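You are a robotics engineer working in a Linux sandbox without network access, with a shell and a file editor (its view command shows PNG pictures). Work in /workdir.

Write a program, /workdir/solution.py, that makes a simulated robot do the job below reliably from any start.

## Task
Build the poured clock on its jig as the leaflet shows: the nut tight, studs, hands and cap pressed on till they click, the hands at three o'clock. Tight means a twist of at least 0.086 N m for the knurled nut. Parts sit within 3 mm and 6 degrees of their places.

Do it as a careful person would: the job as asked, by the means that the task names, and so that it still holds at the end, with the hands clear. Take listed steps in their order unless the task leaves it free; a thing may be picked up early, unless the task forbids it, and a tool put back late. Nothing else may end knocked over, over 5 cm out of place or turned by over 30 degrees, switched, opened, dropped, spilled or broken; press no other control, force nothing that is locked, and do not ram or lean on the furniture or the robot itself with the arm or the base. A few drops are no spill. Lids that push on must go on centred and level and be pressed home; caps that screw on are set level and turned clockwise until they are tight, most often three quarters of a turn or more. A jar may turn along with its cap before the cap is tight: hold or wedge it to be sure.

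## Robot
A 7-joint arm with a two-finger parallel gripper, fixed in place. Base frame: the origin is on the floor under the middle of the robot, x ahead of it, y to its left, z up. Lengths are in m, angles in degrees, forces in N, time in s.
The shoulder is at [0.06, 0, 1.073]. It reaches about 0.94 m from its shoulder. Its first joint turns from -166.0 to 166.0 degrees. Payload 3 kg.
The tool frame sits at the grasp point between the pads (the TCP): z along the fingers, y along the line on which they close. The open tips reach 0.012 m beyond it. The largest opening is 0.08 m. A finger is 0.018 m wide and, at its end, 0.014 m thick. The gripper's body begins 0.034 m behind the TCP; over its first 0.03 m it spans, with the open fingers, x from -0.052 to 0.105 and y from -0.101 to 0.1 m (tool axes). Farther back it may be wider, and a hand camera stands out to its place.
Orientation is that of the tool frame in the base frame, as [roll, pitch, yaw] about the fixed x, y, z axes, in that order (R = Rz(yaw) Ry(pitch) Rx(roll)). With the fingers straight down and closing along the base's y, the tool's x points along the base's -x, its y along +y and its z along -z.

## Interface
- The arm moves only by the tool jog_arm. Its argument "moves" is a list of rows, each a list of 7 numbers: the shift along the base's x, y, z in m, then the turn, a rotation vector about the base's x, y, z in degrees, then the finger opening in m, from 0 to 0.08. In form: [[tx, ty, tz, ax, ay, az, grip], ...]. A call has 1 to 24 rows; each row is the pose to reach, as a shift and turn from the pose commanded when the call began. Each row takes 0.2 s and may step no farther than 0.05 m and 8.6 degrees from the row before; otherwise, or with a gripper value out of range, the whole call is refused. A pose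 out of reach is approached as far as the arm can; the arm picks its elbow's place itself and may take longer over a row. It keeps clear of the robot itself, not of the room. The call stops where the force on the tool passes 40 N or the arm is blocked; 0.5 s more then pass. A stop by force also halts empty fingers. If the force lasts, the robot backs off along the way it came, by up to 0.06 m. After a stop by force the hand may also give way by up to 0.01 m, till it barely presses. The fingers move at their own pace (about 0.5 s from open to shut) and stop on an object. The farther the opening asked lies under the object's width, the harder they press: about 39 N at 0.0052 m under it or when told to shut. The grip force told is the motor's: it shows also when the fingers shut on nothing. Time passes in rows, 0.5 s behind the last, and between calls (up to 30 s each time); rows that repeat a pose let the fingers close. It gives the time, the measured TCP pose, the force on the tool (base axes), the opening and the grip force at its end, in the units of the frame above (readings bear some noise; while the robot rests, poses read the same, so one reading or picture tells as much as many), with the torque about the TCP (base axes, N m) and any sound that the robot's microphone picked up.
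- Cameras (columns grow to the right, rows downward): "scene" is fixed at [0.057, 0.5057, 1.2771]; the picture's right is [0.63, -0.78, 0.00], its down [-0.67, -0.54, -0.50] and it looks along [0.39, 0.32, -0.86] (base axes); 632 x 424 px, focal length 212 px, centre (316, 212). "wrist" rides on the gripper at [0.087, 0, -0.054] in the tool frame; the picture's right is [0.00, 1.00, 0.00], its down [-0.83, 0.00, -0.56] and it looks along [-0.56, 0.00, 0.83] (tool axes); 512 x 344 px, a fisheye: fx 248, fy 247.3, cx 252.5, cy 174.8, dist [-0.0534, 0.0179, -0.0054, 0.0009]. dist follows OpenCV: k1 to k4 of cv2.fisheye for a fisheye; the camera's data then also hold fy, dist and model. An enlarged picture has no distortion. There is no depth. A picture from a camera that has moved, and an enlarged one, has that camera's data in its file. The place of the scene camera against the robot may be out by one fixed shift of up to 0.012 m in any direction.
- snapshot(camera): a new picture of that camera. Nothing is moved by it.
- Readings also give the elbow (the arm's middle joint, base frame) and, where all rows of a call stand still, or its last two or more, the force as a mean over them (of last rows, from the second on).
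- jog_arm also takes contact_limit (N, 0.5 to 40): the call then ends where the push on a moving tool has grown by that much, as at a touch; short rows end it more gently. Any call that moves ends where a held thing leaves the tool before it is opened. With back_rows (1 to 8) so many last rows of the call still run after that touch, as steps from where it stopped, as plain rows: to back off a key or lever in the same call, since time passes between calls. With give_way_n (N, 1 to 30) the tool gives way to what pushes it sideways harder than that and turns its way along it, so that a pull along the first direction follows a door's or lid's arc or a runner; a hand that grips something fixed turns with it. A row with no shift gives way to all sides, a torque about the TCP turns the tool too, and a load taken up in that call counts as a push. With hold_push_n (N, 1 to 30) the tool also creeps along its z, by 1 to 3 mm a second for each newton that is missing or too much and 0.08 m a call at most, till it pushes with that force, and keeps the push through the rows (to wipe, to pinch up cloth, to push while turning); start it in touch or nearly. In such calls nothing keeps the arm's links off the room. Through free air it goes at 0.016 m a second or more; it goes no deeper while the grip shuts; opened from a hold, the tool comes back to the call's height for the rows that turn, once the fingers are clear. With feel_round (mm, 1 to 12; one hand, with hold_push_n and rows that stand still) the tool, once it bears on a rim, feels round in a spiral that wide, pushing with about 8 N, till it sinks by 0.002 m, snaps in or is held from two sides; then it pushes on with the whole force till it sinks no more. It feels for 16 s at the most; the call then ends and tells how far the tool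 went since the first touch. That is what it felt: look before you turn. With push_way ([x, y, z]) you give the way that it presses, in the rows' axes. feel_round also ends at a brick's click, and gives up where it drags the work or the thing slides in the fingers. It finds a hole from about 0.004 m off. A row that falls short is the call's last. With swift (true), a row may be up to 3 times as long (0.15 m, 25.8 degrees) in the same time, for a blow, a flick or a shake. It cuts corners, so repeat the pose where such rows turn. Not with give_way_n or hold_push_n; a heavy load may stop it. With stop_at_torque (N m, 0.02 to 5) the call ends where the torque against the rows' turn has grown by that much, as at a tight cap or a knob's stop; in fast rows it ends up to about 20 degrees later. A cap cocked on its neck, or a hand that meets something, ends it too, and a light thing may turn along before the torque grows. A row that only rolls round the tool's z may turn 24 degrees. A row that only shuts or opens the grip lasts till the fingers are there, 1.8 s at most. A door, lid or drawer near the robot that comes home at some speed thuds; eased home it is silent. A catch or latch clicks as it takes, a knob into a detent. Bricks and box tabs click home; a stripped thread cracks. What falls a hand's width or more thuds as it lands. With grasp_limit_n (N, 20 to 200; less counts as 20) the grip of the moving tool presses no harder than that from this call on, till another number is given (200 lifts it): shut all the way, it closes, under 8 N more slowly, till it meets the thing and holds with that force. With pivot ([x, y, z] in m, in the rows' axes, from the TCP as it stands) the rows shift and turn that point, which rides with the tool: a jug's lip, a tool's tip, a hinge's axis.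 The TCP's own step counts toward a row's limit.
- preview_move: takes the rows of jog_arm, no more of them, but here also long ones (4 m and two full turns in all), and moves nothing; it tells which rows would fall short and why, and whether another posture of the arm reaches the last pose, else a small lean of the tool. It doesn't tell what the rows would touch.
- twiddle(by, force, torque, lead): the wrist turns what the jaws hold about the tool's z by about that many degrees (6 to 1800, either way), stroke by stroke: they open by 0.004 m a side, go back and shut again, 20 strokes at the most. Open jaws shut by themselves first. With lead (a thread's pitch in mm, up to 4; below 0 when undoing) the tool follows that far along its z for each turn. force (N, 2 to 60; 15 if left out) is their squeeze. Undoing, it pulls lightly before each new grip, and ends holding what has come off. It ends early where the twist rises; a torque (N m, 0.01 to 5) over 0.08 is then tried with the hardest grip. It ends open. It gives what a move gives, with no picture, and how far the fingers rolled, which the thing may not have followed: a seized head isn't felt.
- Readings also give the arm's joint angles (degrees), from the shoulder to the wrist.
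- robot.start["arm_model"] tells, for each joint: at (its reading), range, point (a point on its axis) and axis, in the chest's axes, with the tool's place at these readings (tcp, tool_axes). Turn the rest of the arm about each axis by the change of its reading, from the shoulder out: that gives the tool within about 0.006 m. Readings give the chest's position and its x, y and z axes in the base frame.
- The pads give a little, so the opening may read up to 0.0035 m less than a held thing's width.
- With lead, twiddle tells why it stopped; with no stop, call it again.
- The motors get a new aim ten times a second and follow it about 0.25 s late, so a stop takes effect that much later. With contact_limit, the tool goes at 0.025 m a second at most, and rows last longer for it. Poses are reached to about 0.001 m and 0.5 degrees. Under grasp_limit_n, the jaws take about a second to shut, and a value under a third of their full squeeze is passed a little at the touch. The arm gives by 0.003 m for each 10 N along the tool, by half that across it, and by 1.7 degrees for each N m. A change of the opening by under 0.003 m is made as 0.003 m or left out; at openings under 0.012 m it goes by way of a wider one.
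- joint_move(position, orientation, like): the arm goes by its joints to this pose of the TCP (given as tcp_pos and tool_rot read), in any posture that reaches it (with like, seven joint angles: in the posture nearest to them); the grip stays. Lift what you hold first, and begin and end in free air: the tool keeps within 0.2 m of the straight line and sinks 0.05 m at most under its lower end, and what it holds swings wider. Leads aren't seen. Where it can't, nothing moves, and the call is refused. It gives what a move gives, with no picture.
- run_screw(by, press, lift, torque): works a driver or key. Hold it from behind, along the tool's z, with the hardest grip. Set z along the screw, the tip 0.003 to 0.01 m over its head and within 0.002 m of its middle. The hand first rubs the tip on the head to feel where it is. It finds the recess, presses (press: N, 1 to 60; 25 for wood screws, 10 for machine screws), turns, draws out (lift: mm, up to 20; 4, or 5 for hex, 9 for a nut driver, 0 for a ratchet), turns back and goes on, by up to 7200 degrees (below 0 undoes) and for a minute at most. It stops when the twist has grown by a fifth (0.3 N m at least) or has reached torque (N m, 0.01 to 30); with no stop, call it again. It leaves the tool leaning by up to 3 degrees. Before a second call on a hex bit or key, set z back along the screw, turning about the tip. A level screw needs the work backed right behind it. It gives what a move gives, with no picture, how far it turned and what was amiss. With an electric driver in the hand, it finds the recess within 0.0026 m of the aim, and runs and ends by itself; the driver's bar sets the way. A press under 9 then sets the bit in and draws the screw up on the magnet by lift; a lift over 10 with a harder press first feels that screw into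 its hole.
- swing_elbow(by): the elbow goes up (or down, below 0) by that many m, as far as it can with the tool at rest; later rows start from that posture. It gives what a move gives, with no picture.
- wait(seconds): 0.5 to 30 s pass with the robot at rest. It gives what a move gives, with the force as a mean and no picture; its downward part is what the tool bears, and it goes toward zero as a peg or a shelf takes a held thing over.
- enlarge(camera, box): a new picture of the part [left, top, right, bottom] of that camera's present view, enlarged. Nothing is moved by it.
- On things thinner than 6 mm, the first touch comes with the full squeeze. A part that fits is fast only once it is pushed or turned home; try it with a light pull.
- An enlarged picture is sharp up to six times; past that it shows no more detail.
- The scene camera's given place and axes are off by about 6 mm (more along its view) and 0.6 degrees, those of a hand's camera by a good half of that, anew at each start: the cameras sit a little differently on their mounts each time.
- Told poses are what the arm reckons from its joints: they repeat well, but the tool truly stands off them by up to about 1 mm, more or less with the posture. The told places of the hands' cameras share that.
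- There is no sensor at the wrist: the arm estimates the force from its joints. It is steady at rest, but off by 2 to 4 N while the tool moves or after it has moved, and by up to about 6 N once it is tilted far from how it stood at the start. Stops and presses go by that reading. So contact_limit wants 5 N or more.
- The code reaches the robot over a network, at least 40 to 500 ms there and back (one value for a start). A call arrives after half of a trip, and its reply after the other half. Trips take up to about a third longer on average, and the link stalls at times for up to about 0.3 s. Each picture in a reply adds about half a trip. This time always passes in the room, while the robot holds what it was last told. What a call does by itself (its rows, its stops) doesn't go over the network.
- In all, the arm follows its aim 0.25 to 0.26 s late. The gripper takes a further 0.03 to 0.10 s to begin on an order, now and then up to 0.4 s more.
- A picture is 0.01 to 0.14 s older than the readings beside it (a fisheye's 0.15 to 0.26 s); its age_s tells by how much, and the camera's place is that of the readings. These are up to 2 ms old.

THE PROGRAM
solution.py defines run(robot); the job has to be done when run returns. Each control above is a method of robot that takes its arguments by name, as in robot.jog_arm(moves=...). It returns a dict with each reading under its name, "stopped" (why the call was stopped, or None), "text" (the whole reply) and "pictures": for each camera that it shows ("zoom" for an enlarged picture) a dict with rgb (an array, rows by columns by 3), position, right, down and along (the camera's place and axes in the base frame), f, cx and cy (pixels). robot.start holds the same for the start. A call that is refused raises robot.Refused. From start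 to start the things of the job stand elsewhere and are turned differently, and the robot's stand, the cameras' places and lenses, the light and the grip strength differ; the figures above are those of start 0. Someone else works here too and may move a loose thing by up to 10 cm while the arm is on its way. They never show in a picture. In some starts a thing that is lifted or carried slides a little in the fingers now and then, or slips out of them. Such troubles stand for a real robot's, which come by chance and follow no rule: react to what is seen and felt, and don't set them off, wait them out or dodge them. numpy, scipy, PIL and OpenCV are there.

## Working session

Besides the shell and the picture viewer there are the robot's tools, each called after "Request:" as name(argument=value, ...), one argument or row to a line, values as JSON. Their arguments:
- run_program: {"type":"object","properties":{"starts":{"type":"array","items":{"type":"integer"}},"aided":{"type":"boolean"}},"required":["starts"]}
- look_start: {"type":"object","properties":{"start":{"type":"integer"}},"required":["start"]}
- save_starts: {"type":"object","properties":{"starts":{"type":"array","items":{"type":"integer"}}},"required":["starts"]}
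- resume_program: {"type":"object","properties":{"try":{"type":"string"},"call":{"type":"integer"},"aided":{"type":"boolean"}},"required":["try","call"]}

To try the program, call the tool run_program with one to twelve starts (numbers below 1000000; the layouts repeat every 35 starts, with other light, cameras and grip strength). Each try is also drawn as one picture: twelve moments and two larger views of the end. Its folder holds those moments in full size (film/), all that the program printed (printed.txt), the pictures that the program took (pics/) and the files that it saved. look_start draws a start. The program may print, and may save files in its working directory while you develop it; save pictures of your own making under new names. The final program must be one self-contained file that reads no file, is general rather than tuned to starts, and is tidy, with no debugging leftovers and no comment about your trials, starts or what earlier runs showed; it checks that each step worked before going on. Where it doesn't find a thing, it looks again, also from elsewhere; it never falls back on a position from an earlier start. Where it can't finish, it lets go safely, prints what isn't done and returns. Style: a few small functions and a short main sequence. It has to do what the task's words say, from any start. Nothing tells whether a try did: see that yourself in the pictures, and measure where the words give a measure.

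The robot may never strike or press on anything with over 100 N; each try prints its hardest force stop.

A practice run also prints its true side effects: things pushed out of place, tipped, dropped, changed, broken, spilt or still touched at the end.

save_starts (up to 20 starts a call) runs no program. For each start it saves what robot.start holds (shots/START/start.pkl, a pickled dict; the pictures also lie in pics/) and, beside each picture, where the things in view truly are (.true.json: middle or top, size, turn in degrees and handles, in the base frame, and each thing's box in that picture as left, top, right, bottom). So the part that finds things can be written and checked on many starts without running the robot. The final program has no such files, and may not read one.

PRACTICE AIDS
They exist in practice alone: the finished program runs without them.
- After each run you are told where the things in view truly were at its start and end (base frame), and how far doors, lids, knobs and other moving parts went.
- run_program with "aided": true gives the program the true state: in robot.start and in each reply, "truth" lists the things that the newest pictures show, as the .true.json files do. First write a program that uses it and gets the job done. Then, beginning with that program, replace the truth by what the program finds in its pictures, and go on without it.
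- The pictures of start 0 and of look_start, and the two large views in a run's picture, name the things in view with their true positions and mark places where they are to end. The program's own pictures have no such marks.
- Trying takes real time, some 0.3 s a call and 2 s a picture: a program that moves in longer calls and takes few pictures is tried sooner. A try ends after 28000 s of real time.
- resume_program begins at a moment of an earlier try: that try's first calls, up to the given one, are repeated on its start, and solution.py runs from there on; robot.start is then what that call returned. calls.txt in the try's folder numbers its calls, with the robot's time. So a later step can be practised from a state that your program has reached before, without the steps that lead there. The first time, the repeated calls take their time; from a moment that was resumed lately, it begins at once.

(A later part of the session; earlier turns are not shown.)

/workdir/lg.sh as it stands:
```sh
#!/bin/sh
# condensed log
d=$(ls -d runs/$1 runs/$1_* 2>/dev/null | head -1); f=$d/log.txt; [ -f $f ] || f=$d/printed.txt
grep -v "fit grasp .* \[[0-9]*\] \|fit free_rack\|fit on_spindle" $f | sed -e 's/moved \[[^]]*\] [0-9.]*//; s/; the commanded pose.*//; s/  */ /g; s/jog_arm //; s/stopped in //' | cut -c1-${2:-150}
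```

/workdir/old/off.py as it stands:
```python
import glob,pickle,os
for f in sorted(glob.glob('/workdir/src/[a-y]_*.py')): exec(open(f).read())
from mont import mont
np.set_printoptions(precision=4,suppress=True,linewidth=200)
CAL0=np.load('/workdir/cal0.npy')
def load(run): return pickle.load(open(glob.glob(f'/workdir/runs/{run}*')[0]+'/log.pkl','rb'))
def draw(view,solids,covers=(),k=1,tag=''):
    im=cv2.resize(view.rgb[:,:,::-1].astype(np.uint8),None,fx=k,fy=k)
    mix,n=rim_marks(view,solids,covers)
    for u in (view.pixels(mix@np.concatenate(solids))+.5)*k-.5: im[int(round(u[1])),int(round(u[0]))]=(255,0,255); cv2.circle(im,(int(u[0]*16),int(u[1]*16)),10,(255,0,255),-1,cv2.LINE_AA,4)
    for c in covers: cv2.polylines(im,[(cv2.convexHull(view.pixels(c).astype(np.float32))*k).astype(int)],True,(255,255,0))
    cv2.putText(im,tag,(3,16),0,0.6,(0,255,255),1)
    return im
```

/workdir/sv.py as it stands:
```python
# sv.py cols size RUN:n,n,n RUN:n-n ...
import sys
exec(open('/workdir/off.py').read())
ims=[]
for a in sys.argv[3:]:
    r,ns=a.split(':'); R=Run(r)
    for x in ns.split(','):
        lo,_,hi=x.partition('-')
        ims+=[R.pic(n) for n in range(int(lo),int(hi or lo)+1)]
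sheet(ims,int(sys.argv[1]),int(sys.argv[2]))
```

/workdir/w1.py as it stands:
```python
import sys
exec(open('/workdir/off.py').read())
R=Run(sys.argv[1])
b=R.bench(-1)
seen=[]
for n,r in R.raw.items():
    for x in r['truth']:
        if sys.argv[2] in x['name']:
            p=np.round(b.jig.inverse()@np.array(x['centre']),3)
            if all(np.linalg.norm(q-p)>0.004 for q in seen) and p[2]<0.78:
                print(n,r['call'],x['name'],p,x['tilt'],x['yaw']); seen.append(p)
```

View /workdir/pics/m.png

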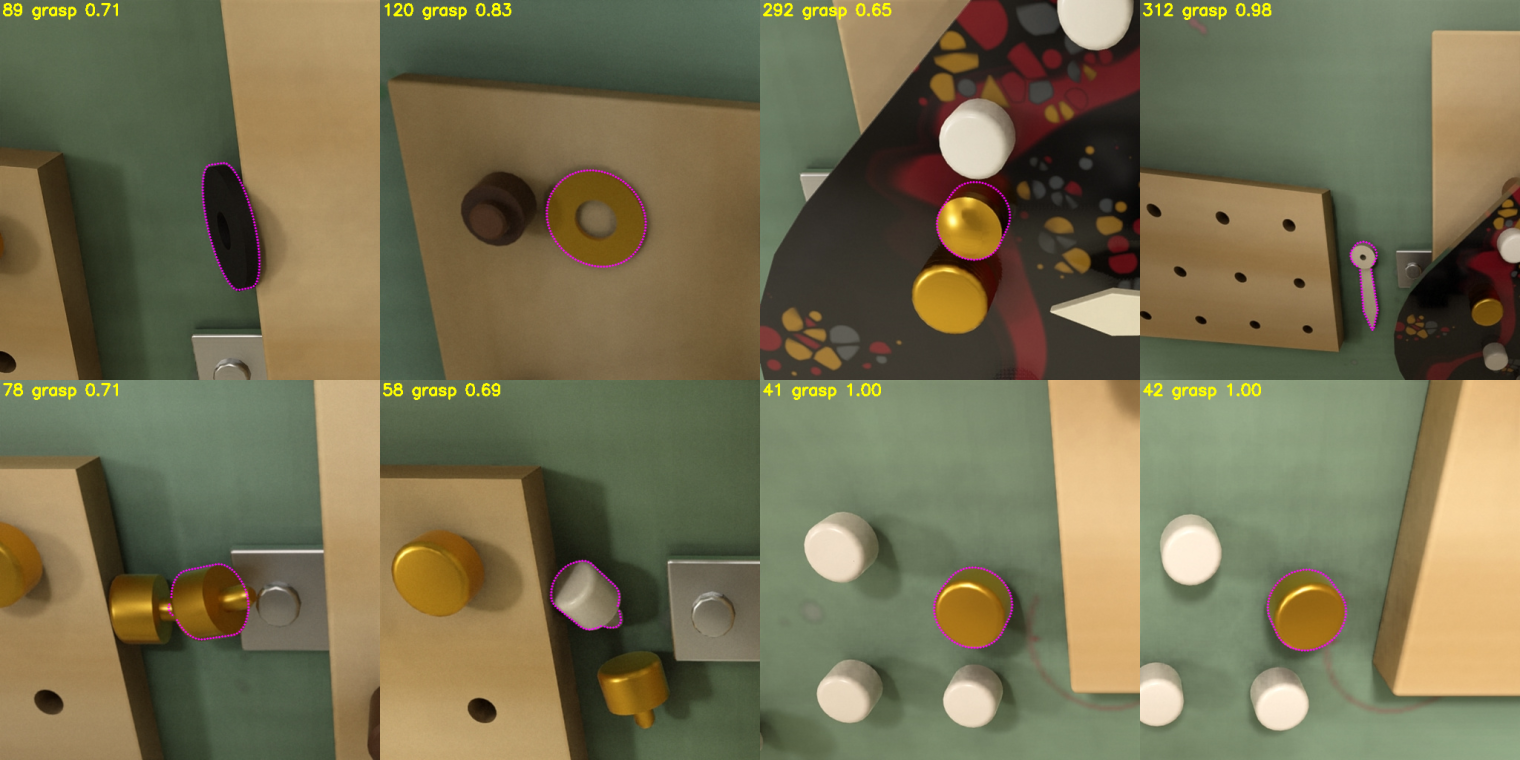

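```bash
cd /workdir; ./lg.sh 042_start100 170 | awk -F'[][ ]' '$2<=200' | grep -v "fit " | head -50; ls runs/042_start100*; python3 sv.py 3 500 042_start100:2,3,4,37,38,39
```

```text
[0 0] == look_round real 0 cpu 1
[15 18] leaflet [-0.2781 0.1783 0.74 ] 0.432
[31 39] mount [-1.4338 -1.2274 -1.1764] 0.18197064174166408
[35 49] drops ['white stud', 'white stud', 'white stud', 'gold stud', 'movement', 'nut', 'cap', 'minute hand']
[41 63] grip at [ 0.251 -0.069 0.758] yaw -30 lean 0 shift 0 tips -1.5 w 0.015 clear [ 7. 15. 42. 49. 93.] over -298
[47 81] STREW gold stud [0.106 0.073 0.785]
[55 91] grip at [0.275 0.04 0.751] yaw 0 lean 0 shift 0 tips -1.5 w 0.012 clear [158. 152. 88. 116. 104.] over -195
[61 108] STREW white stud [0.109 0.094 0.785]
[63 111] == seat_movement real 197 cpu 22
[69 118] grip at [-0.108 -0.168 0.757] yaw 147 lean 0 shift 0 tips 3.0 w 0.008 clear [80. 67. 27. 26. 84.] over -198
[74 132] DROP movement at [-0.06 -0.094 0.829]
[76 137] !! seat_movement: (dropped)
[78 140] == seat_movement real 231 cpu 24
[90 152] grip at [-0.069 -0.125 0.766] yaw 180 lean 22 shift 0 tips 3.0 w 0.008 clear [ 10. 17. 44. 51. 109.] over -243
[98 172] held [-0.918 0.0836 14.8093] w 0.0069 29.0 aim-pose [ 0.4124 -0.4683 0.3704] [48, 43, 31, 104, -32, 42, -38]
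[100 175] lowered: tool-goal [-0.3764 0.6786 -0.1005] F [-0.4, 1.3, -0.4]
[111 194] # [0.2021, 0.6269, 0.7866] F [-0.2, -0.4, 1.2] w 0.0159 row 3: touch
[111 194] touch 0.6
[111 194] == clear_studs real 306 cpu 26
[124 210] grip at [0.106 0.073 0.751] yaw 45 lean 0 shift -5 tips -1.5 w 0.015 clear [ 1. 11. 21. 28. 45.] over -128
[127 217] # [0.3277, 0.5978, 0.7708] F [0.6, 0.4, 2.5] w 0.0229 row 10: touch
[127 217] !! clear_studs: the fingers met something
[129 220] == clear_studs real 348 cpu 31
[141 235] grip at [0.106 0.073 0.751] yaw 120 lean 8 shift 0 tips -1.2 w 0.015 clear [-1. 9. 23. 18. 55.] over -127
[144 244] # [0.3254, 0.6037, 0.7719] F [-0.3, 1.1, 3.0] w 0.0227 row 10: touch
[144 244] !! clear_studs: the fingers met something
[146 247] == clear_studs real 386 cpu 35
[158 264] grip at [0.106 0.073 0.751] yaw 30 lean 0 shift 0 tips -1.5 w 0.015 clear [-4. 9. 21. 28. 46.] over -124
[161 270] # [0.3275, 0.6029, 0.7708] F [-0.1, 0.5, 3.0] w 0.0227 row 9: touch
[161 270] !! clear_studs: the fingers met something
[163 273] == clear_studs real 423 cpu 39
[175 288] grip at [0.105 0.072 0.752] yaw 30 lean 0 shift 0 tips -1.5 w 0.015 clear [-4. 9. 22. 29. 46.] over -124
[178 294] # [0.3277, 0.6032, 0.7705] F [-0.2, 0.2, 3.3] w 0.0227 row 10: touch
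[178 294] !! clear_studs: the fingers met something
[180 297] == clear_studs real 461 cpu 44
[192 312] grip at [0.106 0.073 0.751] yaw -15 lean 0 shift 0 tips -1.5 w 0.015 clear [-4. 9. 21. 28. 46.] over -124
[195 318] # [0.3272, 0.6034, 0.7706] F [-0.5, 0.6, 1.6] w 0.0227 row 11: touch
[195 318] !! clear_studs: the fingers met something
[197 321] !! GAVE UP clear_studs failed again and again
[197 321] == put_washer rubber washer real 492 cpu 48
calls.txt
film
film.png
fits.pkl
log.txt
pics
printed.txt
solution.py
states.pkl
views.pkl
```

View /workdir/pics/m.png

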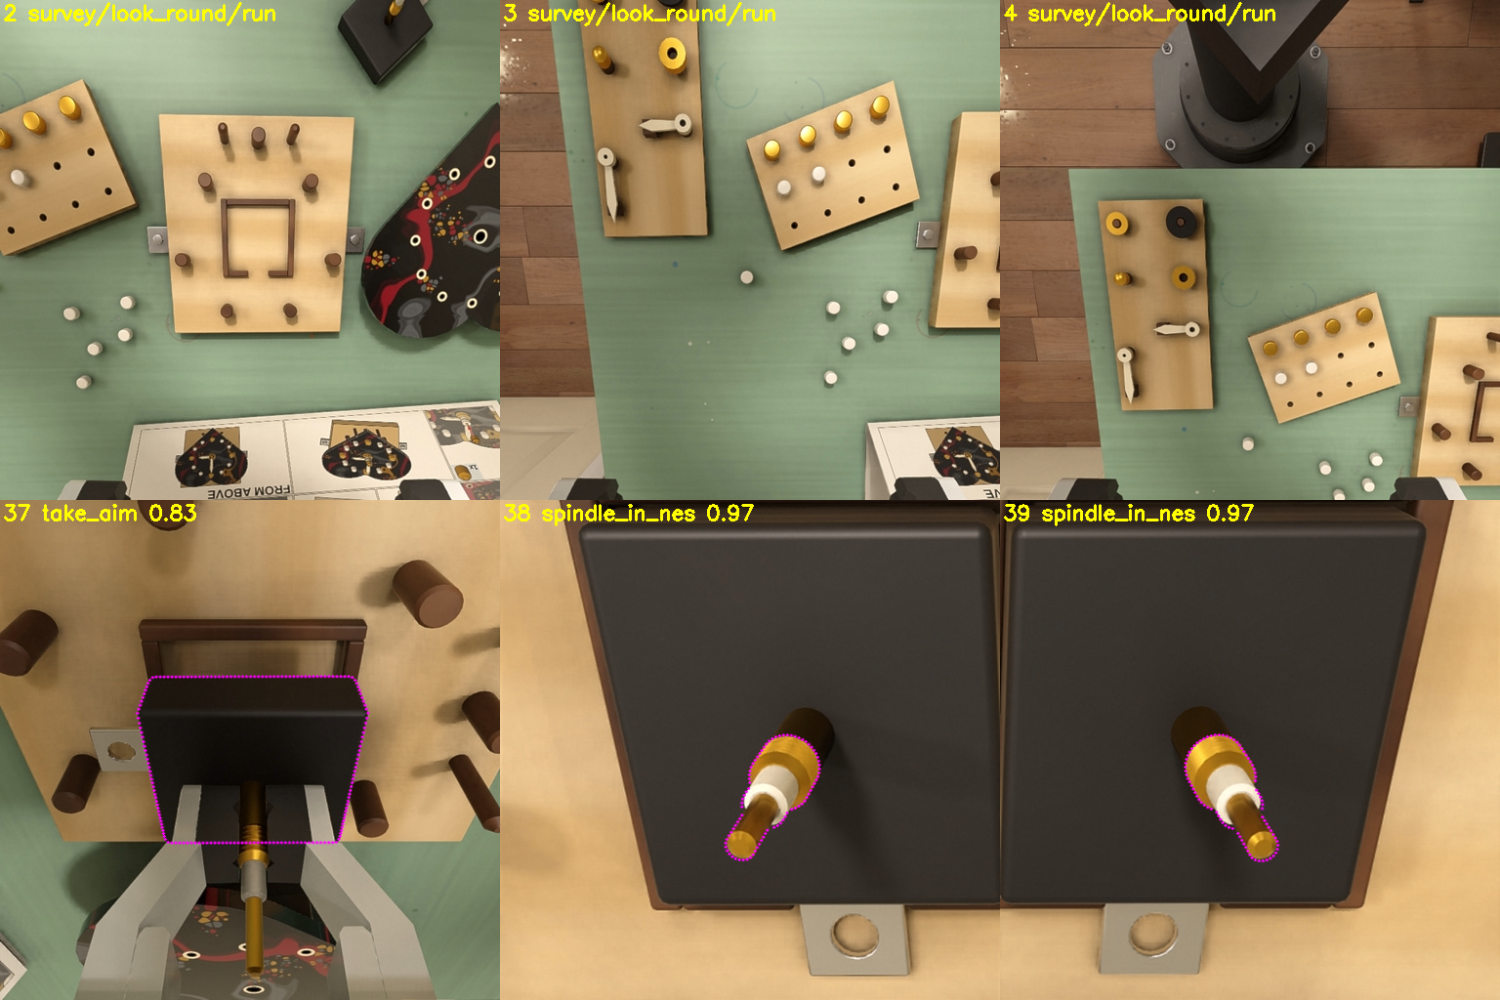

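```bash
cd /workdir; ls runs | sed 's/_.*//' | uniq -c | tail -25; ls runs | grep -E "start(30|65|100)$"
```

```text
      1 018
      1 019
      1 020
      1 021
      1 022
      6 023
      1 024
      4 025
      2 026
      4 027
      4 028
      1 029
     12 030
      2 031
     12 032
     12 033
      1 034
      1 035
      1 036
     12 037
     12 038
     12 039
      6 040
     12 041
     12 042
038_start30
042_start100
```

```bash
cd /workdir; echo 75; ./lg.sh 042_start75 190 | grep -A14 "DROP movement" | cut -c1-190; echo 85; ./lg.sh 042_start85 190 | grep -A32 "DROP minute"; echo 83;  ./lg.sh 042_start83 190 | grep -A40 "== set_hand hour" | head -50
```

```text
75
[74 128] DROP movement at [ 0.002 -0.055 0.829]
[76 134] !! seat_movement: (dropped)
[78 136] == seat_movement real 220 cpu 23
[82 140] fit spindle_in_nest spindle [30, 31] [0.3088 0.5898 0.7765] yaw -44.9 tilt 0.0 q 0.17 
[204 284] !! seat_movement: no movement was found
[205 286] == seat_movement real 456 cpu 38
[209 290] fit spindle_in_nest spindle [93, 94] [0.3082 0.5896 0.7766] yaw -44.9 tilt 0.0 q 0.16 
[323 425] !! seat_movement: no movement was found
[324 427] == seat_movement real 671 cpu 52
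[328 431] fit spindle_in_nest spindle [152, 153] [0.3087 0.5897 0.7761] yaw -44.9 tilt 0.0 q 0.15 
[328 431] !! seat_movement: (skipped search)
[329 433] == seat_movement real 678 cpu 52
[333 436] fit spindle_in_nest spindle [154, 155] [0.3084 0.5896 0.7769] yaw -44.9 tilt 0.0 q 0.15 
[333 436] !! seat_movement: (skipped search)
[334 438] !! Stopped at the movement: seat_movement failed again and again. Not done: the movement, clearing the jig, the rubber washer, the face, seating the face, the brass washer, the nut
85
[912 2055] DROP minute hand at [ 0.044 -0.001 0.842]
[915 2064] !! set_hand: (dropped)
[917 2067] == set_hand minute hand 12 real 2997 cpu 277
[921 2070] on_spindle minute hand None
[927 2078] fit examine hour hand 0 [262, 263] [0.1656 0.5898 0.8003] yaw -47.7 tilt 0.0 q 0.81 
[961 2134] fit examine white stud 0 [279, 280] [0.2006 0.5708 0.7907] yaw 0.0 tilt 0.0 q 0.61 | true [23.4 2.2 -4.7] yaw 96.0 tilt 0 z [0.778, 0.795]
[961 2134] fit examine hour hand 0 [279, 280] [0.2003 0.5665 0.7976] yaw -34.0 tilt 0.0 q 0.66 
[961 2134] fit examine minute hand 0 [279, 280] [0.2004 0.5707 0.7882] yaw -34.8 tilt 0.0 q 0.73 
[961 2134] fit examine white stud 90 [279, 280] [0.2007 0.5708 0.7916] yaw -125.2 tilt 0.0 q 0.58 | true [23.3 2.2 -5.6] yaw 96.0 tilt 0 z [0.778, 0.795]
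[961 2134] fit examine white stud 57 [279, 280] [0.2002 0.5704 0.7925] yaw -38.9 tilt 0.0 q 0.67 | true [23.8 2.6 -6.5] yaw 96.0 tilt 0 z [0.778, 0.795]
[961 2134] grip at [0.038 0.011 0.788] yaw 100 lean 0 shift 0 tips -2.5 w 0.014 clear [ 4. 12. 17. 24. 82.] over -201
[963 2142] fit grasp minute hand [279, 280, 281] [0.1999 0.5703 0.7889] yaw -33.5 tilt 0.9 q 0.82 
[964 2145] # [0.2005, 0.571, 0.8104] F [-0.1, 0.3, 3.2] w 0.0232 row 10: touch
[964 2145] !! set_hand: the fingers met something
[966 2148] == set_hand minute hand 12 real 3116 cpu 297
[970 2154] on_spindle minute hand None
[1008 2212] fit examine white stud 0 [301, 302] [0.2005 0.5701 0.791 ] yaw 0.0 tilt 0.0 q 0.58 | true [23.5 2.9 -5. ] yaw 96.0 tilt 0 z [0.778, 0.795]
[1008 2212] fit examine hour hand 0 [301, 302] [0.2002 0.5668 0.7963] yaw -34.3 tilt 0.0 q 0.64 
[1008 2212] fit examine minute hand 0 [301, 302] [0.2003 0.57 0.7886] yaw -34.8 tilt 0.0 q 0.74 
[1008 2212] fit examine white stud 90 [301, 302] [0.2005 0.5703 0.7919] yaw -126.1 tilt 0.0 q 0.60 | true [23.5 2.7 -5.9] yaw 96.0 tilt 0 z [0.778, 0.795]
[1008 2212] fit examine white stud 57 [301, 302] [0.2003 0.5698 0.7922] yaw -35.1 tilt 0.0 q 0.70 | true [23.7 3.2 -6.2] yaw 96.0 tilt 0 z [0.778, 0.795]
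[1008 2212] == stand_up real 3210 cpu 312
[1010 2217] grip at [0.038 0.01 0.789] yaw 100 lean 8 shift -35 tips -2.2 w 0.009 clear [-0. 13. 39. 35. 83.] over -220
[1012 2222] fit grasp minute hand [301, 302, 304] [0.2001 0.5697 0.789 ] yaw -33.7 tilt 1.3 q 0.77 
[1017 2233] fit take_aim minute hand [305] [0.0429 0.466 0.7586] yaw 30.1 tilt 0.0 q 0.58 | true [20.1 12. -2.6] yaw 119.0 tilt 173 z [0.751, 0.762]
[1017 2233] held [-35.4523 0.201 13.8461] w 0.0075 24.3 aim-pose [-0.4643 0.1713 -0.1283] [70, 28, 15, 135, -1, 22, -125]
[1019 2237] lowered: tool-goal [0.6701 0.2826 0.9663] F [-0.5, 0.1, 3.8]
[1025 2248] fit examine hour hand 0 [306, 307] [0.0432 0.4658 0.7437] yaw 30.0 tilt 0.0 q 0.80 
[1025 2248] fit examine minute hand 0 [306, 307] [0.0433 0.4659 0.7432] yaw 29.7 tilt 0.0 q 0.90 | true [19.7 12.1 -1.2] yaw 120.0 tilt 176 z [0.737, 0.747]
[1025 2248] fit examine white stud 57 [306, 307] [0.0432 0.4654 0.7426] yaw 45.7 tilt 0.0 q 0.63 
[1029 2254] fit examine hour hand 0 [308, 309] [0.0431 0.4658 0.7437] yaw 29.9 tilt 0.0 q 0.81 
[1029 2254] fit examine minute hand 0 [308, 309] [0.0432 0.4661 0.7429] yaw 29.5 tilt 0.0 q 0.88 | true [19.8 11.9 -0.9] yaw 120.0 tilt 176 z [0.737, 0.747]
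[1029 2254] fit examine white stud 57 [308, 309] [0.0431 0.4652 0.7437] yaw 57.0 tilt 0.0 q 0.69 
83
[1167 2239] == set_hand hour hand 3 real 3428 cpu 327
[1170 2249] straighten [15.6, 42.2, 47.1, 72.4, -25.0, 97.0, 15.9] [45.7, 33.6, 1.4, 73.2, -0.3, 93.3, 2.0]
[1174 2253] fit examine white stud 0 [339, 340] [0.414 0.3335 0.7632] yaw -0.0 tilt 0.0 q 0.57 
[1174 2253] fit examine hour hand 0 [339, 340] [0.4149 0.3347 0.7602] yaw -48.9 tilt 0.0 q 0.97 
[1174 2253] fit examine white stud 90 [339, 340] [0.4146 0.3344 0.7634] yaw -63.7 tilt 0.0 q 0.58 
[1174 2253] fit examine white stud 57 [339, 340] [0.4151 0.3351 0.763 ] yaw -59.3 tilt 0.0 q 0.63 
[1174 2253] grip at [ 0.307 -0.054 0.76 ] yaw 86 lean 0 shift 0 tips -2.5 w 0.014 clear [192. 178. 115. 150. 127.] over -294
[1176 2261] fit grasp hour hand [339, 340, 341] [0.4149 0.3348 0.7599] yaw -48.2 tilt 1.1 q 0.99 
[1179 2272] DROP hour hand at [ 0.175 -0.031 0.792]
[1181 2277] !! set_hand: (dropped)
[1183 2280] == set_hand hour hand 3 real 3484 cpu 338
[1187 2285] on_spindle hour hand None
[1195 2299] fit examine white stud 0 [346, 347] [0.3213 0.4363 0.7482] yaw -0.0 tilt 0.0 q 0.58 
[1195 2299] fit examine hour hand 0 [346, 347] [0.3219 0.437 0.7437] yaw -89.9 tilt 0.0 q 0.88 
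[1195 2299] fit examine minute hand 0 [346, 347] [0.3219 0.4369 0.7441] yaw -90.2 tilt 0.0 q 0.58 
[1195 2299] fit examine white stud 57 [346, 347] [0.3217 0.4364 0.7466] yaw 57.0 tilt 0.0 q 0.63 
[1195 2299] == stand_up real 3519 cpu 350
[1197 2305] grip at [ 0.168 -0.048 0.744] yaw 45 lean 0 shift -20 tips -2.5 w 0.009 clear [ 9. 7. 30. 37. 59.] over -285
[1199 2308] fit grasp hour hand [346, 347, 349] [0.3219 0.4369 0.7437] yaw -90.1 tilt 0.3 q 0.93 
[1204 2320] fit take_aim hour hand [350] [0.1127 0.4673 0.7583] yaw 28.8 tilt 0.6 q 0.56 
[1204 2320] held [-19.6861 -0.0714 8.8815] w 0.0077 24.8 aim-pose [ 0.2646 -0.273 0.3383] [54, 28, 22, 137, -33, 19, -104]
[1206 2323] lowered: tool-goal [0.1556 0.5687 0.8193] F [-0.5, -1.3, 2.0]
[1213 2334] fit examine hour hand 0 [351, 352] [0.1129 0.468 0.7426] yaw 29.0 tilt 0.0 q 0.96 
[1213 2334] fit examine minute hand 0 [351, 352] [0.1128 0.4679 0.7429] yaw 29.9 tilt 0.0 q 0.63 
[1213 2334] fit examine white stud 57 [351, 352] [0.1128 0.4673 0.7428] yaw 51.2 tilt 0.0 q 0.60 
[1217 2339] fit examine hour hand 0 [353, 354] [0.113 0.4679 0.7432] yaw 29.0 tilt 0.0 q 0.96 
[1217 2339] fit examine minute hand 0 [353, 354] [0.113 0.4677 0.7436] yaw 28.7 tilt 0.0 q 0.65 
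[1217 2339] fit examine white stud 57 [353, 354] [0.1128 0.4675 0.7427] yaw 48.9 tilt 0.0 q 0.62 
[1217 2339] grip at [-0.001 -0.174 0.743] yaw 164 lean 8 shift 0 tips -2.2 w 0.014 clear [50. 45. 37. 16. 74.] over -319
[1220 2350] fit grasp hour hand [353, 354, 355] [0.1128 0.468 0.7434] yaw 29.1 tilt 0.5 q 0.96 
[1225 2360] fit take_aim hour hand [356] [0.2371 0.5901 0.8343] yaw -47.4 tilt 0.4 q 0.94 
[1225 2360] held [ 0.8623 -0.0697 9.7987] w 0.013 25.4 aim-pose [ 0.2069 -0.3542 0.2788] [64, 32, 11, 108, -18, 46, -46]
[1227 2363] # [0.2358, 0.5914, 0.8151] F [0.2, 0.3, -0.8] w 0.013 row 6: touch
[1228 2366] # [0.2356, 0.5916, 0.8083] F [-0.3, -0.8, -1.4] w 0.013 row 3: it sank and bears again, or is held from two sides; {'the tool went since the first touch': [-0.0004, -0.0004, -0.0
[1228 2366] lowered: tool-goal [ 0. 0. -0.4655] F [-0.3, -0.8, -1.4]
[1234 2373] on_spindle hour hand (array([-0.2265, 0.2456, -0.0652]), np.float64(-1.5), np.float64(0.89), '')
[1236 2377] fit grasp hour hand [357, 358, 359] [0.237 0.5901 0.7989] yaw -47.9 tilt 0.9 q 0.93 
[1240 2384] # [0.237, 0.5908, 0.8087] F [-2.1, -0.8, 3.7] w 0.013 
[1241 2385] # [0.2371, 0.5911, 0.8087] F [-2.7, -3.2, 10.0] w 0.013 
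[1242 2387] # [0.2372, 0.5912, 0.8085] F [-3.8, -3.7, 15.2] w 0.013 
[1243 2388] # [0.2373, 0.5914, 0.808] F [-4.4, -6.4, 22.1] w 0.013 
[1244 2389] # [0.2371, 0.5914, 0.8079] F [-4.7, -9.6, 29.7] w 0.013 
[1245 2390] pressed False [ 0.1408 0.7524 -1.0846]
[1250 2397] # [0.2373, 0.59, 0.8141] F [-0.5, 0.8, 1.0] w 0.0077 row 9: touch
[1250 2397] touch -0.5
[1251 2398] # [0.2373, 0.5901, 0.8141] F [-0.7, -0.5, 4.6] w 0.0081 
[1252 2399] # [0.2374, 0.5904, 0.814] F [-1.3, -2.8, 11.2] w 0.0081 
[1253 2400] # [0.2375, 0.5905, 0.814] F [-3.5, -3.2, 14.3] w 0.0081 
[1254 2401] # [0.2372, 0.5908, 0.8139] F [-2.8, -6.1, 22.9] w 0.0081 
[1255 2403] # [0.2372, 0.5908, 0.8139] F [-3.7, -8.2, 27.9] w 0.0084 
```

```bash
cd /workdir; echo 73; ./lg.sh 042_start73 150 | grep "DROP\|STREW\|!!"; python3 w1.py 042_start73 white | tail -12; echo 100;  ./lg.sh 042_start100 190 | grep -A12 "DROP nut"
```

```text
73
[47 83] STREW white stud [ 0.123 -0.021 0.785]
[61 116] STREW gold stud [0.101 0.095 0.785]
[74 139] DROP movement at [ 0.009 -0.01 0.829]
[76 145] !! seat_movement: (dropped)
[348 582] DROP rubber washer at [ 0.027 -0.013 0.84 ]
[351 591] !! put_washer: (dropped)
[491 1075] DROP gold stud at [0.027 0.046 0.815]
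[493 1082] !! set_stud: (dropped)
[535 1193] !! set_stud: it did not find its way in
[691 1519] DROP white stud at [ 0.116 -0.001 0.815]
[693 1524] !! set_stud: (dropped)
[730 1595] DROP white stud at [0.123 0.011 0.815]
[732 1600] !! set_stud: (dropped)
[772 1677] DROP white stud at [ 0.09 -0.009 0.824]
[774 1682] !! set_stud: (dropped)
[1148 2377] !! set_stud: no white stud was found
[1251 2533] !! set_stud: no white stud was found
[1252 2535] !! set_stud: (skipped search)
[1253 2536] !! set_stud: (skipped search)
[1254 2538] !! set_stud: (skipped search)
[1255 2539] !! GAVE UP set_stud failed again and again
[1272 2575] DROP hour hand at [ 0.19 -0.028 0.792]
[1274 2580] !! set_hand: (dropped)
[1329 2690] DROP minute hand at [ 0.305 -0.02 0.793]
[1331 2694] !! set_hand: (dropped)
110 285 white hour stud [ 0.189 -0.045  0.777] 17 152.0
201 681 white hour stud [ 0.165 -0.075  0.76 ] 90 4.0
205 697 white hour stud [0.121 0.011 0.746] 90 145.0
215 736 white hour stud [ 0.13  -0.036  0.748] 180 -11.0
227 778 white hour stud [ 0.119 -0.065  0.746] 90 21.0
239 814 white hour stud [-0.    -0.177  0.768] 107 145.0
240 820 white hour stud [-0.    -0.18   0.746] 90 90.0
243 826 white hour stud [0.091 0.029 0.746] 90 -99.0
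247 838 white hour stud [-0.049 -0.172  0.761] 90 -106.0
248 845 white hour stud [-0.049 -0.172  0.746] 90 -105.0
251 856 white hour stud [ 0.252 -0.079  0.777] 17 14.0
252 862 white hour stud [ 0.252 -0.08   0.755] 0 12.0
100
[283 492] DROP nut at [ 0.188 -0.078 0.793]
[285 497] !! start_nut: (dropped)
[287 500] == start_nut real 760 cpu 64
[311 528] fit examine nut 0 [106, 107] [0.2877 0.4239 0.7667] yaw 0.0 tilt 0.0 q 0.73 
[311 528] fit examine gold stud 0 [106, 107] [0.3009 0.4137 0.7576] yaw 0.1 tilt 0.0 q 0.76 | true [-0.9 -0.7 -2.6] yaw 155.0 tilt 0 z [0.747, 0.763]
[311 528] fit examine gold stud 50 [106, 107] [0.3007 0.4136 0.7575] yaw 58.0 tilt 0.0 q 0.60 | true [-0.7 -0.6 -2.5] yaw 155.0 tilt 0 z [0.747, 0.763]
[315 535] fit examine nut 0 [108, 109] [0.2876 0.4239 0.7669] yaw 0.0 tilt 0.0 q 0.74 
[315 535] fit examine gold stud 0 [108, 109] [0.271 0.4279 0.7576] yaw 0.1 tilt 0.0 q 0.86 | true [-0. -0.9 -2.6] yaw 155.0 tilt 0 z [0.747, 0.763]
[315 535] fit examine gold stud 50 [108, 109] [0.2708 0.4279 0.7577] yaw 11.2 tilt 0.0 q 0.65 | true [ 0.2 -0.9 -2.7] yaw 155.0 tilt 0 z [0.747, 0.763]
[319 542] fit examine nut 0 [110, 111] [0.2874 0.4238 0.7672] yaw 0.1 tilt 0.0 q 0.74 
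[319 542] fit examine gold stud 0 [110, 111] [0.3005 0.4136 0.7582] yaw -0.1 tilt 0.0 q 0.78 | true [-0.5 -0.6 -3.2] yaw 155.0 tilt 0 z [0.747, 0.763]
[319 542] fit examine gold stud 50 [110, 111] [0.3005 0.4135 0.7579] yaw 70.9 tilt 0.0 q 0.63 | true [-0.5 -0.5 -2.9] yaw 155.0 tilt 0 z [0.747, 0.763]
[323 549] fit examine cap 0 [112, 113] [0.3835 0.2491 0.761 ] yaw 0.0 tilt 0.0 q 0.95 
```

```bash
cd /workdir; python3 sv.py 4 380 042_start75:30,33,34 042_start100:106,107 042_start83:357 042_start73:300,301; ./lg.sh 042_start83 150 | grep -A60 "== set_hand hour" | tail -12;  ./lg.sh 042_start85 190 | tail -22; ./lg.sh 042_start73 150 | awk -F'[][ ]' '$2>=1050 && $2<=1150' | head
```

```text
[1271 2426] fit examine white stud 57 [363, 364] [0.4801 0.3001 0.7627] yaw -29.9 tilt 0.0 q 0.62 
[1271 2426] grip at [ 0.378 -0.032 0.759] yaw -3 lean 0 shift 0 tips -2.5 w 0.014 clear [182. 179. 167. 137. 131.] over -265
[1273 2432] fit grasp minute hand [363, 364, 365] [0.4808 0.2998 0.7591] yaw 42.2 tilt 0.9 q 0.99 
[1276 2443] DROP minute hand at [ 0.175 -0.015 0.806]
[1278 2449] !! set_hand: (dropped)
[1280 2451] == set_hand minute hand 12 real 3738 cpu 368
[1284 2454] on_spindle minute hand None
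[1292 2468] fit examine white stud 0 [370, 371] [0.3572 0.4465 0.7601] yaw 4.7 tilt 30.3 q 0.59 
[1292 2468] fit examine hour hand 0 [370, 371] [0.3576 0.4468 0.7575] yaw 56.0 tilt 0.0 q 0.74 
[1292 2468] fit examine minute hand 0 [370, 371] [0.3578 0.4467 0.7568] yaw 57.3 tilt 0.0 q 0.92 
[1292 2468] fit examine white stud 90 [370, 371] [0.3573 0.4464 0.7594] yaw 58.7 tilt 0.0 q 0.58 
[1292 2468] fit examine white stud 57 [370, 371] [0.3574 0.4469 0.7606] yaw 60.0 tilt 0.0 q 0.82 
[1062 2320] # [0.1662, 0.5893, 0.8209] F [-0.6, -1.7, 6.1] w 0.008 
[1063 2322] # [0.1661, 0.5898, 0.8206] F [-1.1, -3.5, 12.1] w 0.008 
[1064 2323] # [0.1661, 0.5899, 0.8205] F [-0.8, -4.4, 18.0] w 0.008 
[1065 2324] # [0.1661, 0.59, 0.8205] F [-1.2, -7.1, 24.3] w 0.008 
[1066 2326] # [0.1662, 0.5903, 0.8204] F [-3.3, -8.7, 30.4] w 0.008 
[1067 2327] pressed False [ 0.2 0.3 -0.5]
[1071 2333] # [0.1663, 0.5895, 0.8209] F [-0.1, 0.8, 0.8] w 0.008 row 9: touch
[1071 2333] touch -0.2
[1076 2338] on_spindle minute hand (array([0.9394, 0.6703, 0.4267]), np.float64(-0.7), np.float64(0.82), '')
[1076 2338] == set_cap real 3414 cpu 320
[1082 2348] fit examine cap 0 [318, 319] [0.387 0.2449 0.7621] yaw -0.0 tilt 0.0 q 0.99 | true [0. 1.1 0.9] yaw 140.0 tilt 0 z [0.757, 0.768]
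[1082 2348] fit examine cap 90 [318, 319] [0.3869 0.2438 0.7646] yaw -105.0 tilt 0.0 q 0.59 | true [ 0.1 2.2 -1.6] yaw 140.0 tilt 0 z [0.757, 0.768]
[1082 2348] grip at [ 0.4 -0.087 0.762] yaw -30 lean 0 shift 0 tips -2.0 w 0.012 clear [250. 236. 172. 249. 184.] over -371
[1084 2357] fit grasp cap [318, 319, 320] [0.387 0.2449 0.7617] yaw -0.1 tilt 0.7 q 0.99 | true [0. 1.1 1.3] yaw 140.0 tilt 0 z [0.757, 0.768]
[1090 2377] fit take_aim cap [321] [0.167 0.5904 0.8364] yaw 44.7 tilt 0.2 q 0.70 | true [-0. 0.6 0.6] yaw -176.0 tilt 0 z [0.832, 0.843]
[1090 2377] held [ 0.4379 -0.1727 10.1949] w 0.011 25.1 aim-pose [-0.0411 0.101 -0.5047] [85, 28, -6, 117, 5, 36, 17]
[1092 2382] lowered: tool-goal [0.0192 0.0218 1.2044] F [-0.4, -0.9, 2.2]
[1093 2383] # [0.1668, 0.591, 0.8262] F [0.0, -2.7, 8.4] w 0.011 
[1094 2384] # [0.1665, 0.5907, 0.8251] F [-2.4, -7.3, 13.5] w 0.011 {'heard': 'snap'}
[1095 2385] pressed True [-0.3808 -0.0782 0.0044]
[1101 2392] on_spindle cap (array([-0.3864, 0.0008, 0.2505]), np.float64(-0.1), np.float64(0.99), '| true [-0.4 0.5 0.7] yaw -176.0 tilt 0 z [0.81, 0.822]')
[1103 2396] end real 3501 cpu 328
[1062 2245] fit examine white stud 0 [306, 307] [ 0.6088 -0.243 0.763 ] yaw 0.1 tilt 0.0 q 0.56 
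[1062 2245] fit examine hour hand 0 [306, 307] [ 0.6105 -0.243 0.7594] yaw -2.0 tilt 0.0 q 0.93 
[1062 2245] fit examine minute hand 0 [306, 307] [ 0.6105 -0.243 0.7594] yaw -1.9 tilt 0.0 q 0.99 | true [23.5 -1. 0.6] yaw -92.0 tilt 0 z [0.757, 0.7
[1062 2245] fit examine white stud 57 [306, 307] [ 0.61 -0.243 0.7617] yaw 0.8 tilt 0.0 q 0.56 
[1066 2252] fit examine white stud 0 [308, 309] [ 0.5874 -0.1722 0.7627] yaw -3.9 tilt 31.0 q 0.62 
[1066 2252] fit examine hour hand 0 [308, 309] [ 0.5876 -0.1721 0.7599] yaw -93.3 tilt 0.0 q 0.91 | true [ -0.6 -16.9 0.1] yaw -92.0 tilt 0 z [0.757, 
[1066 2252] fit examine minute hand 0 [308, 309] [ 0.5876 -0.1721 0.7599] yaw -94.5 tilt 0.0 q 0.71 
[1066 2252] fit examine white stud 57 [308, 309] [ 0.5875 -0.1714 0.7603] yaw -19.1 tilt 0.0 q 0.58 
[1148 2377] !! set_stud: no white stud was found
[1149 2379] == set_stud 11 real 3612 cpu 303
```

View /workdir/pics/m.png

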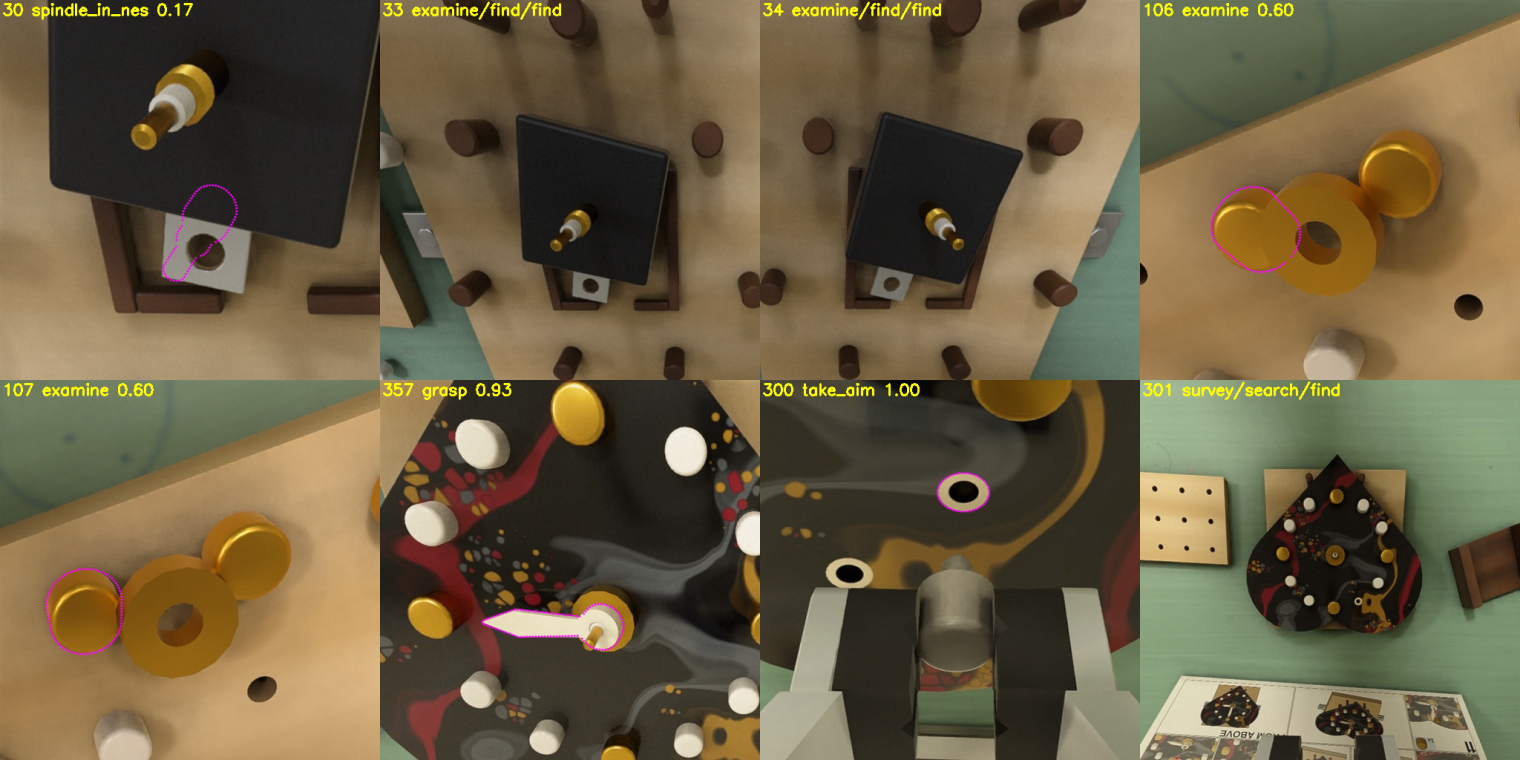

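```bash
cd /workdir; for b in 032 033 037 038 039 041; do n=$(ls -d runs/${b}_* | wc -l); echo "batch $b ($n runs): forced $(cat runs/${b}_*/log.txt 2>/dev/null | grep -c DROP)"; for d in runs/${b}_*; do awk '/ == /{s=$4" "$5" "$6} /!!/{ $1="";$2=""; print s" |"$0}' $d/log.txt; done | sed 's/real.*|/|/; s/set_stud [0-9]* /set_stud /' | cut -c1-100 | sort | uniq -c | sort -rn | head -8; done
```

```text
batch 032 (12 runs): forced 0
      5 set_stud |  !! set_stud: the arm did not get where it was sent
      5 aim_hand minute hand |  !! aim_hand: the minute hand had to be turned
      4 put_washer brass washer |  !! put_washer: it is not in the fingers
      3 set_stud |  !! set_stud: it slipped out of the fingers
      2 set_stud |  !! set_stud: it is no longer where it was
      2 put_washer brass washer |  !! put_washer: the fingers met something
      2 clear_studs |  !! clear_studs: it is no longer where it was
      1 stand_up |  !! set_stud: the arm did not get where it was sent
batch 033 (12 runs): forced 55
     23 set_stud |  !! set_stud: it is not in the fingers
      8 put_washer rubber washer |  !! put_washer: the fingers met something
      8 crown hour hand |  !! crown: the fingers met something
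      7 start_nut |  !! start_nut: it is not in the fingers
      6 crown minute hand |  !! crown: (skipped search)
      5 tighten_nut |  !! tighten_nut: it does not get tight
      5 crown minute hand |  !! crown: it is not in the fingers
      5 crown hour hand |  !! crown: it is not in the fingers
batch 037 (12 runs): forced 0
      5 set_stud |  !! set_stud: no white stud was found
      5 clear_studs |  !! clear_studs: the rack shows no free hole
      3 set_hand minute hand |  !! set_hand: the fingers met something
      3 seat_movement |  !! seat_movement: it is no longer where it was
      2 set_hand minute hand |  !! set_hand: it slipped out of the fingers
      1 stand_up |  !! set_hand: the fingers met something
      1 stand_up |  !! set_hand: it is not in the fingers
      1 stand_up |  !! Stopped at the minute hand: set_hand failed again and again. Not done: the minute han
batch 038 (12 runs): forced 0
     15 set_stud |  !! set_stud: no white stud was found
      5 set_stud |  !! set_stud: it slipped out of the fingers
      5 lay_face |  !! lay_face: the arm did not get where it was sent
      4 clear_studs |  !! clear_studs: the fingers met something
      3 set_stud |  !! set_stud: it is no longer where it was
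      3 set_stud |  !! Stopped at the stud at 11: set_stud failed again and again. Not done: the stud at 11,
      3 seat_movement |  !! seat_movement: it is not down in the nest
      2 stand_up |  !! clear_studs: the fingers met something
batch 039 (12 runs): forced 0
      5 set_stud |  !! set_stud: no white stud was found
      5 set_stud |  !! set_stud: it is no longer where it was
      3 set_stud |  !! set_stud: it slipped out of the fingers
      2 set_cap |  !! set_cap: it is no longer where it was
      1 tighten_nut |  !! tighten_nut: it does not get tight
      1 stand_up |  !! set_cap: the cap does not sit as it should
      1 set_stud |  !! set_stud: the gold stud does not click
      1 set_stud |  !! Stopped at the stud at 11: set_stud failed again and again. Not done: the stud at 11,
batch 041 (12 runs): forced 0
      2 tighten_nut |  !! tighten_nut: it does not get tight
      2 put_washer rubber washer |  !! put_washer: the fingers met something
      1 stand_up |  !! set_stud: it slipped out of the fingers
      1 stand_up |  !! clear_studs: it is no longer where it was
      1 set_stud |  !! set_stud: it slipped out of the fingers
      1 set_stud |  !! set_stud: it is no longer where it was
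      1 put_washer rubber washer |  !! put_washer: it slipped out of the fingers
      1 clear_studs |  !! clear_studs: it is no longer where it was
```

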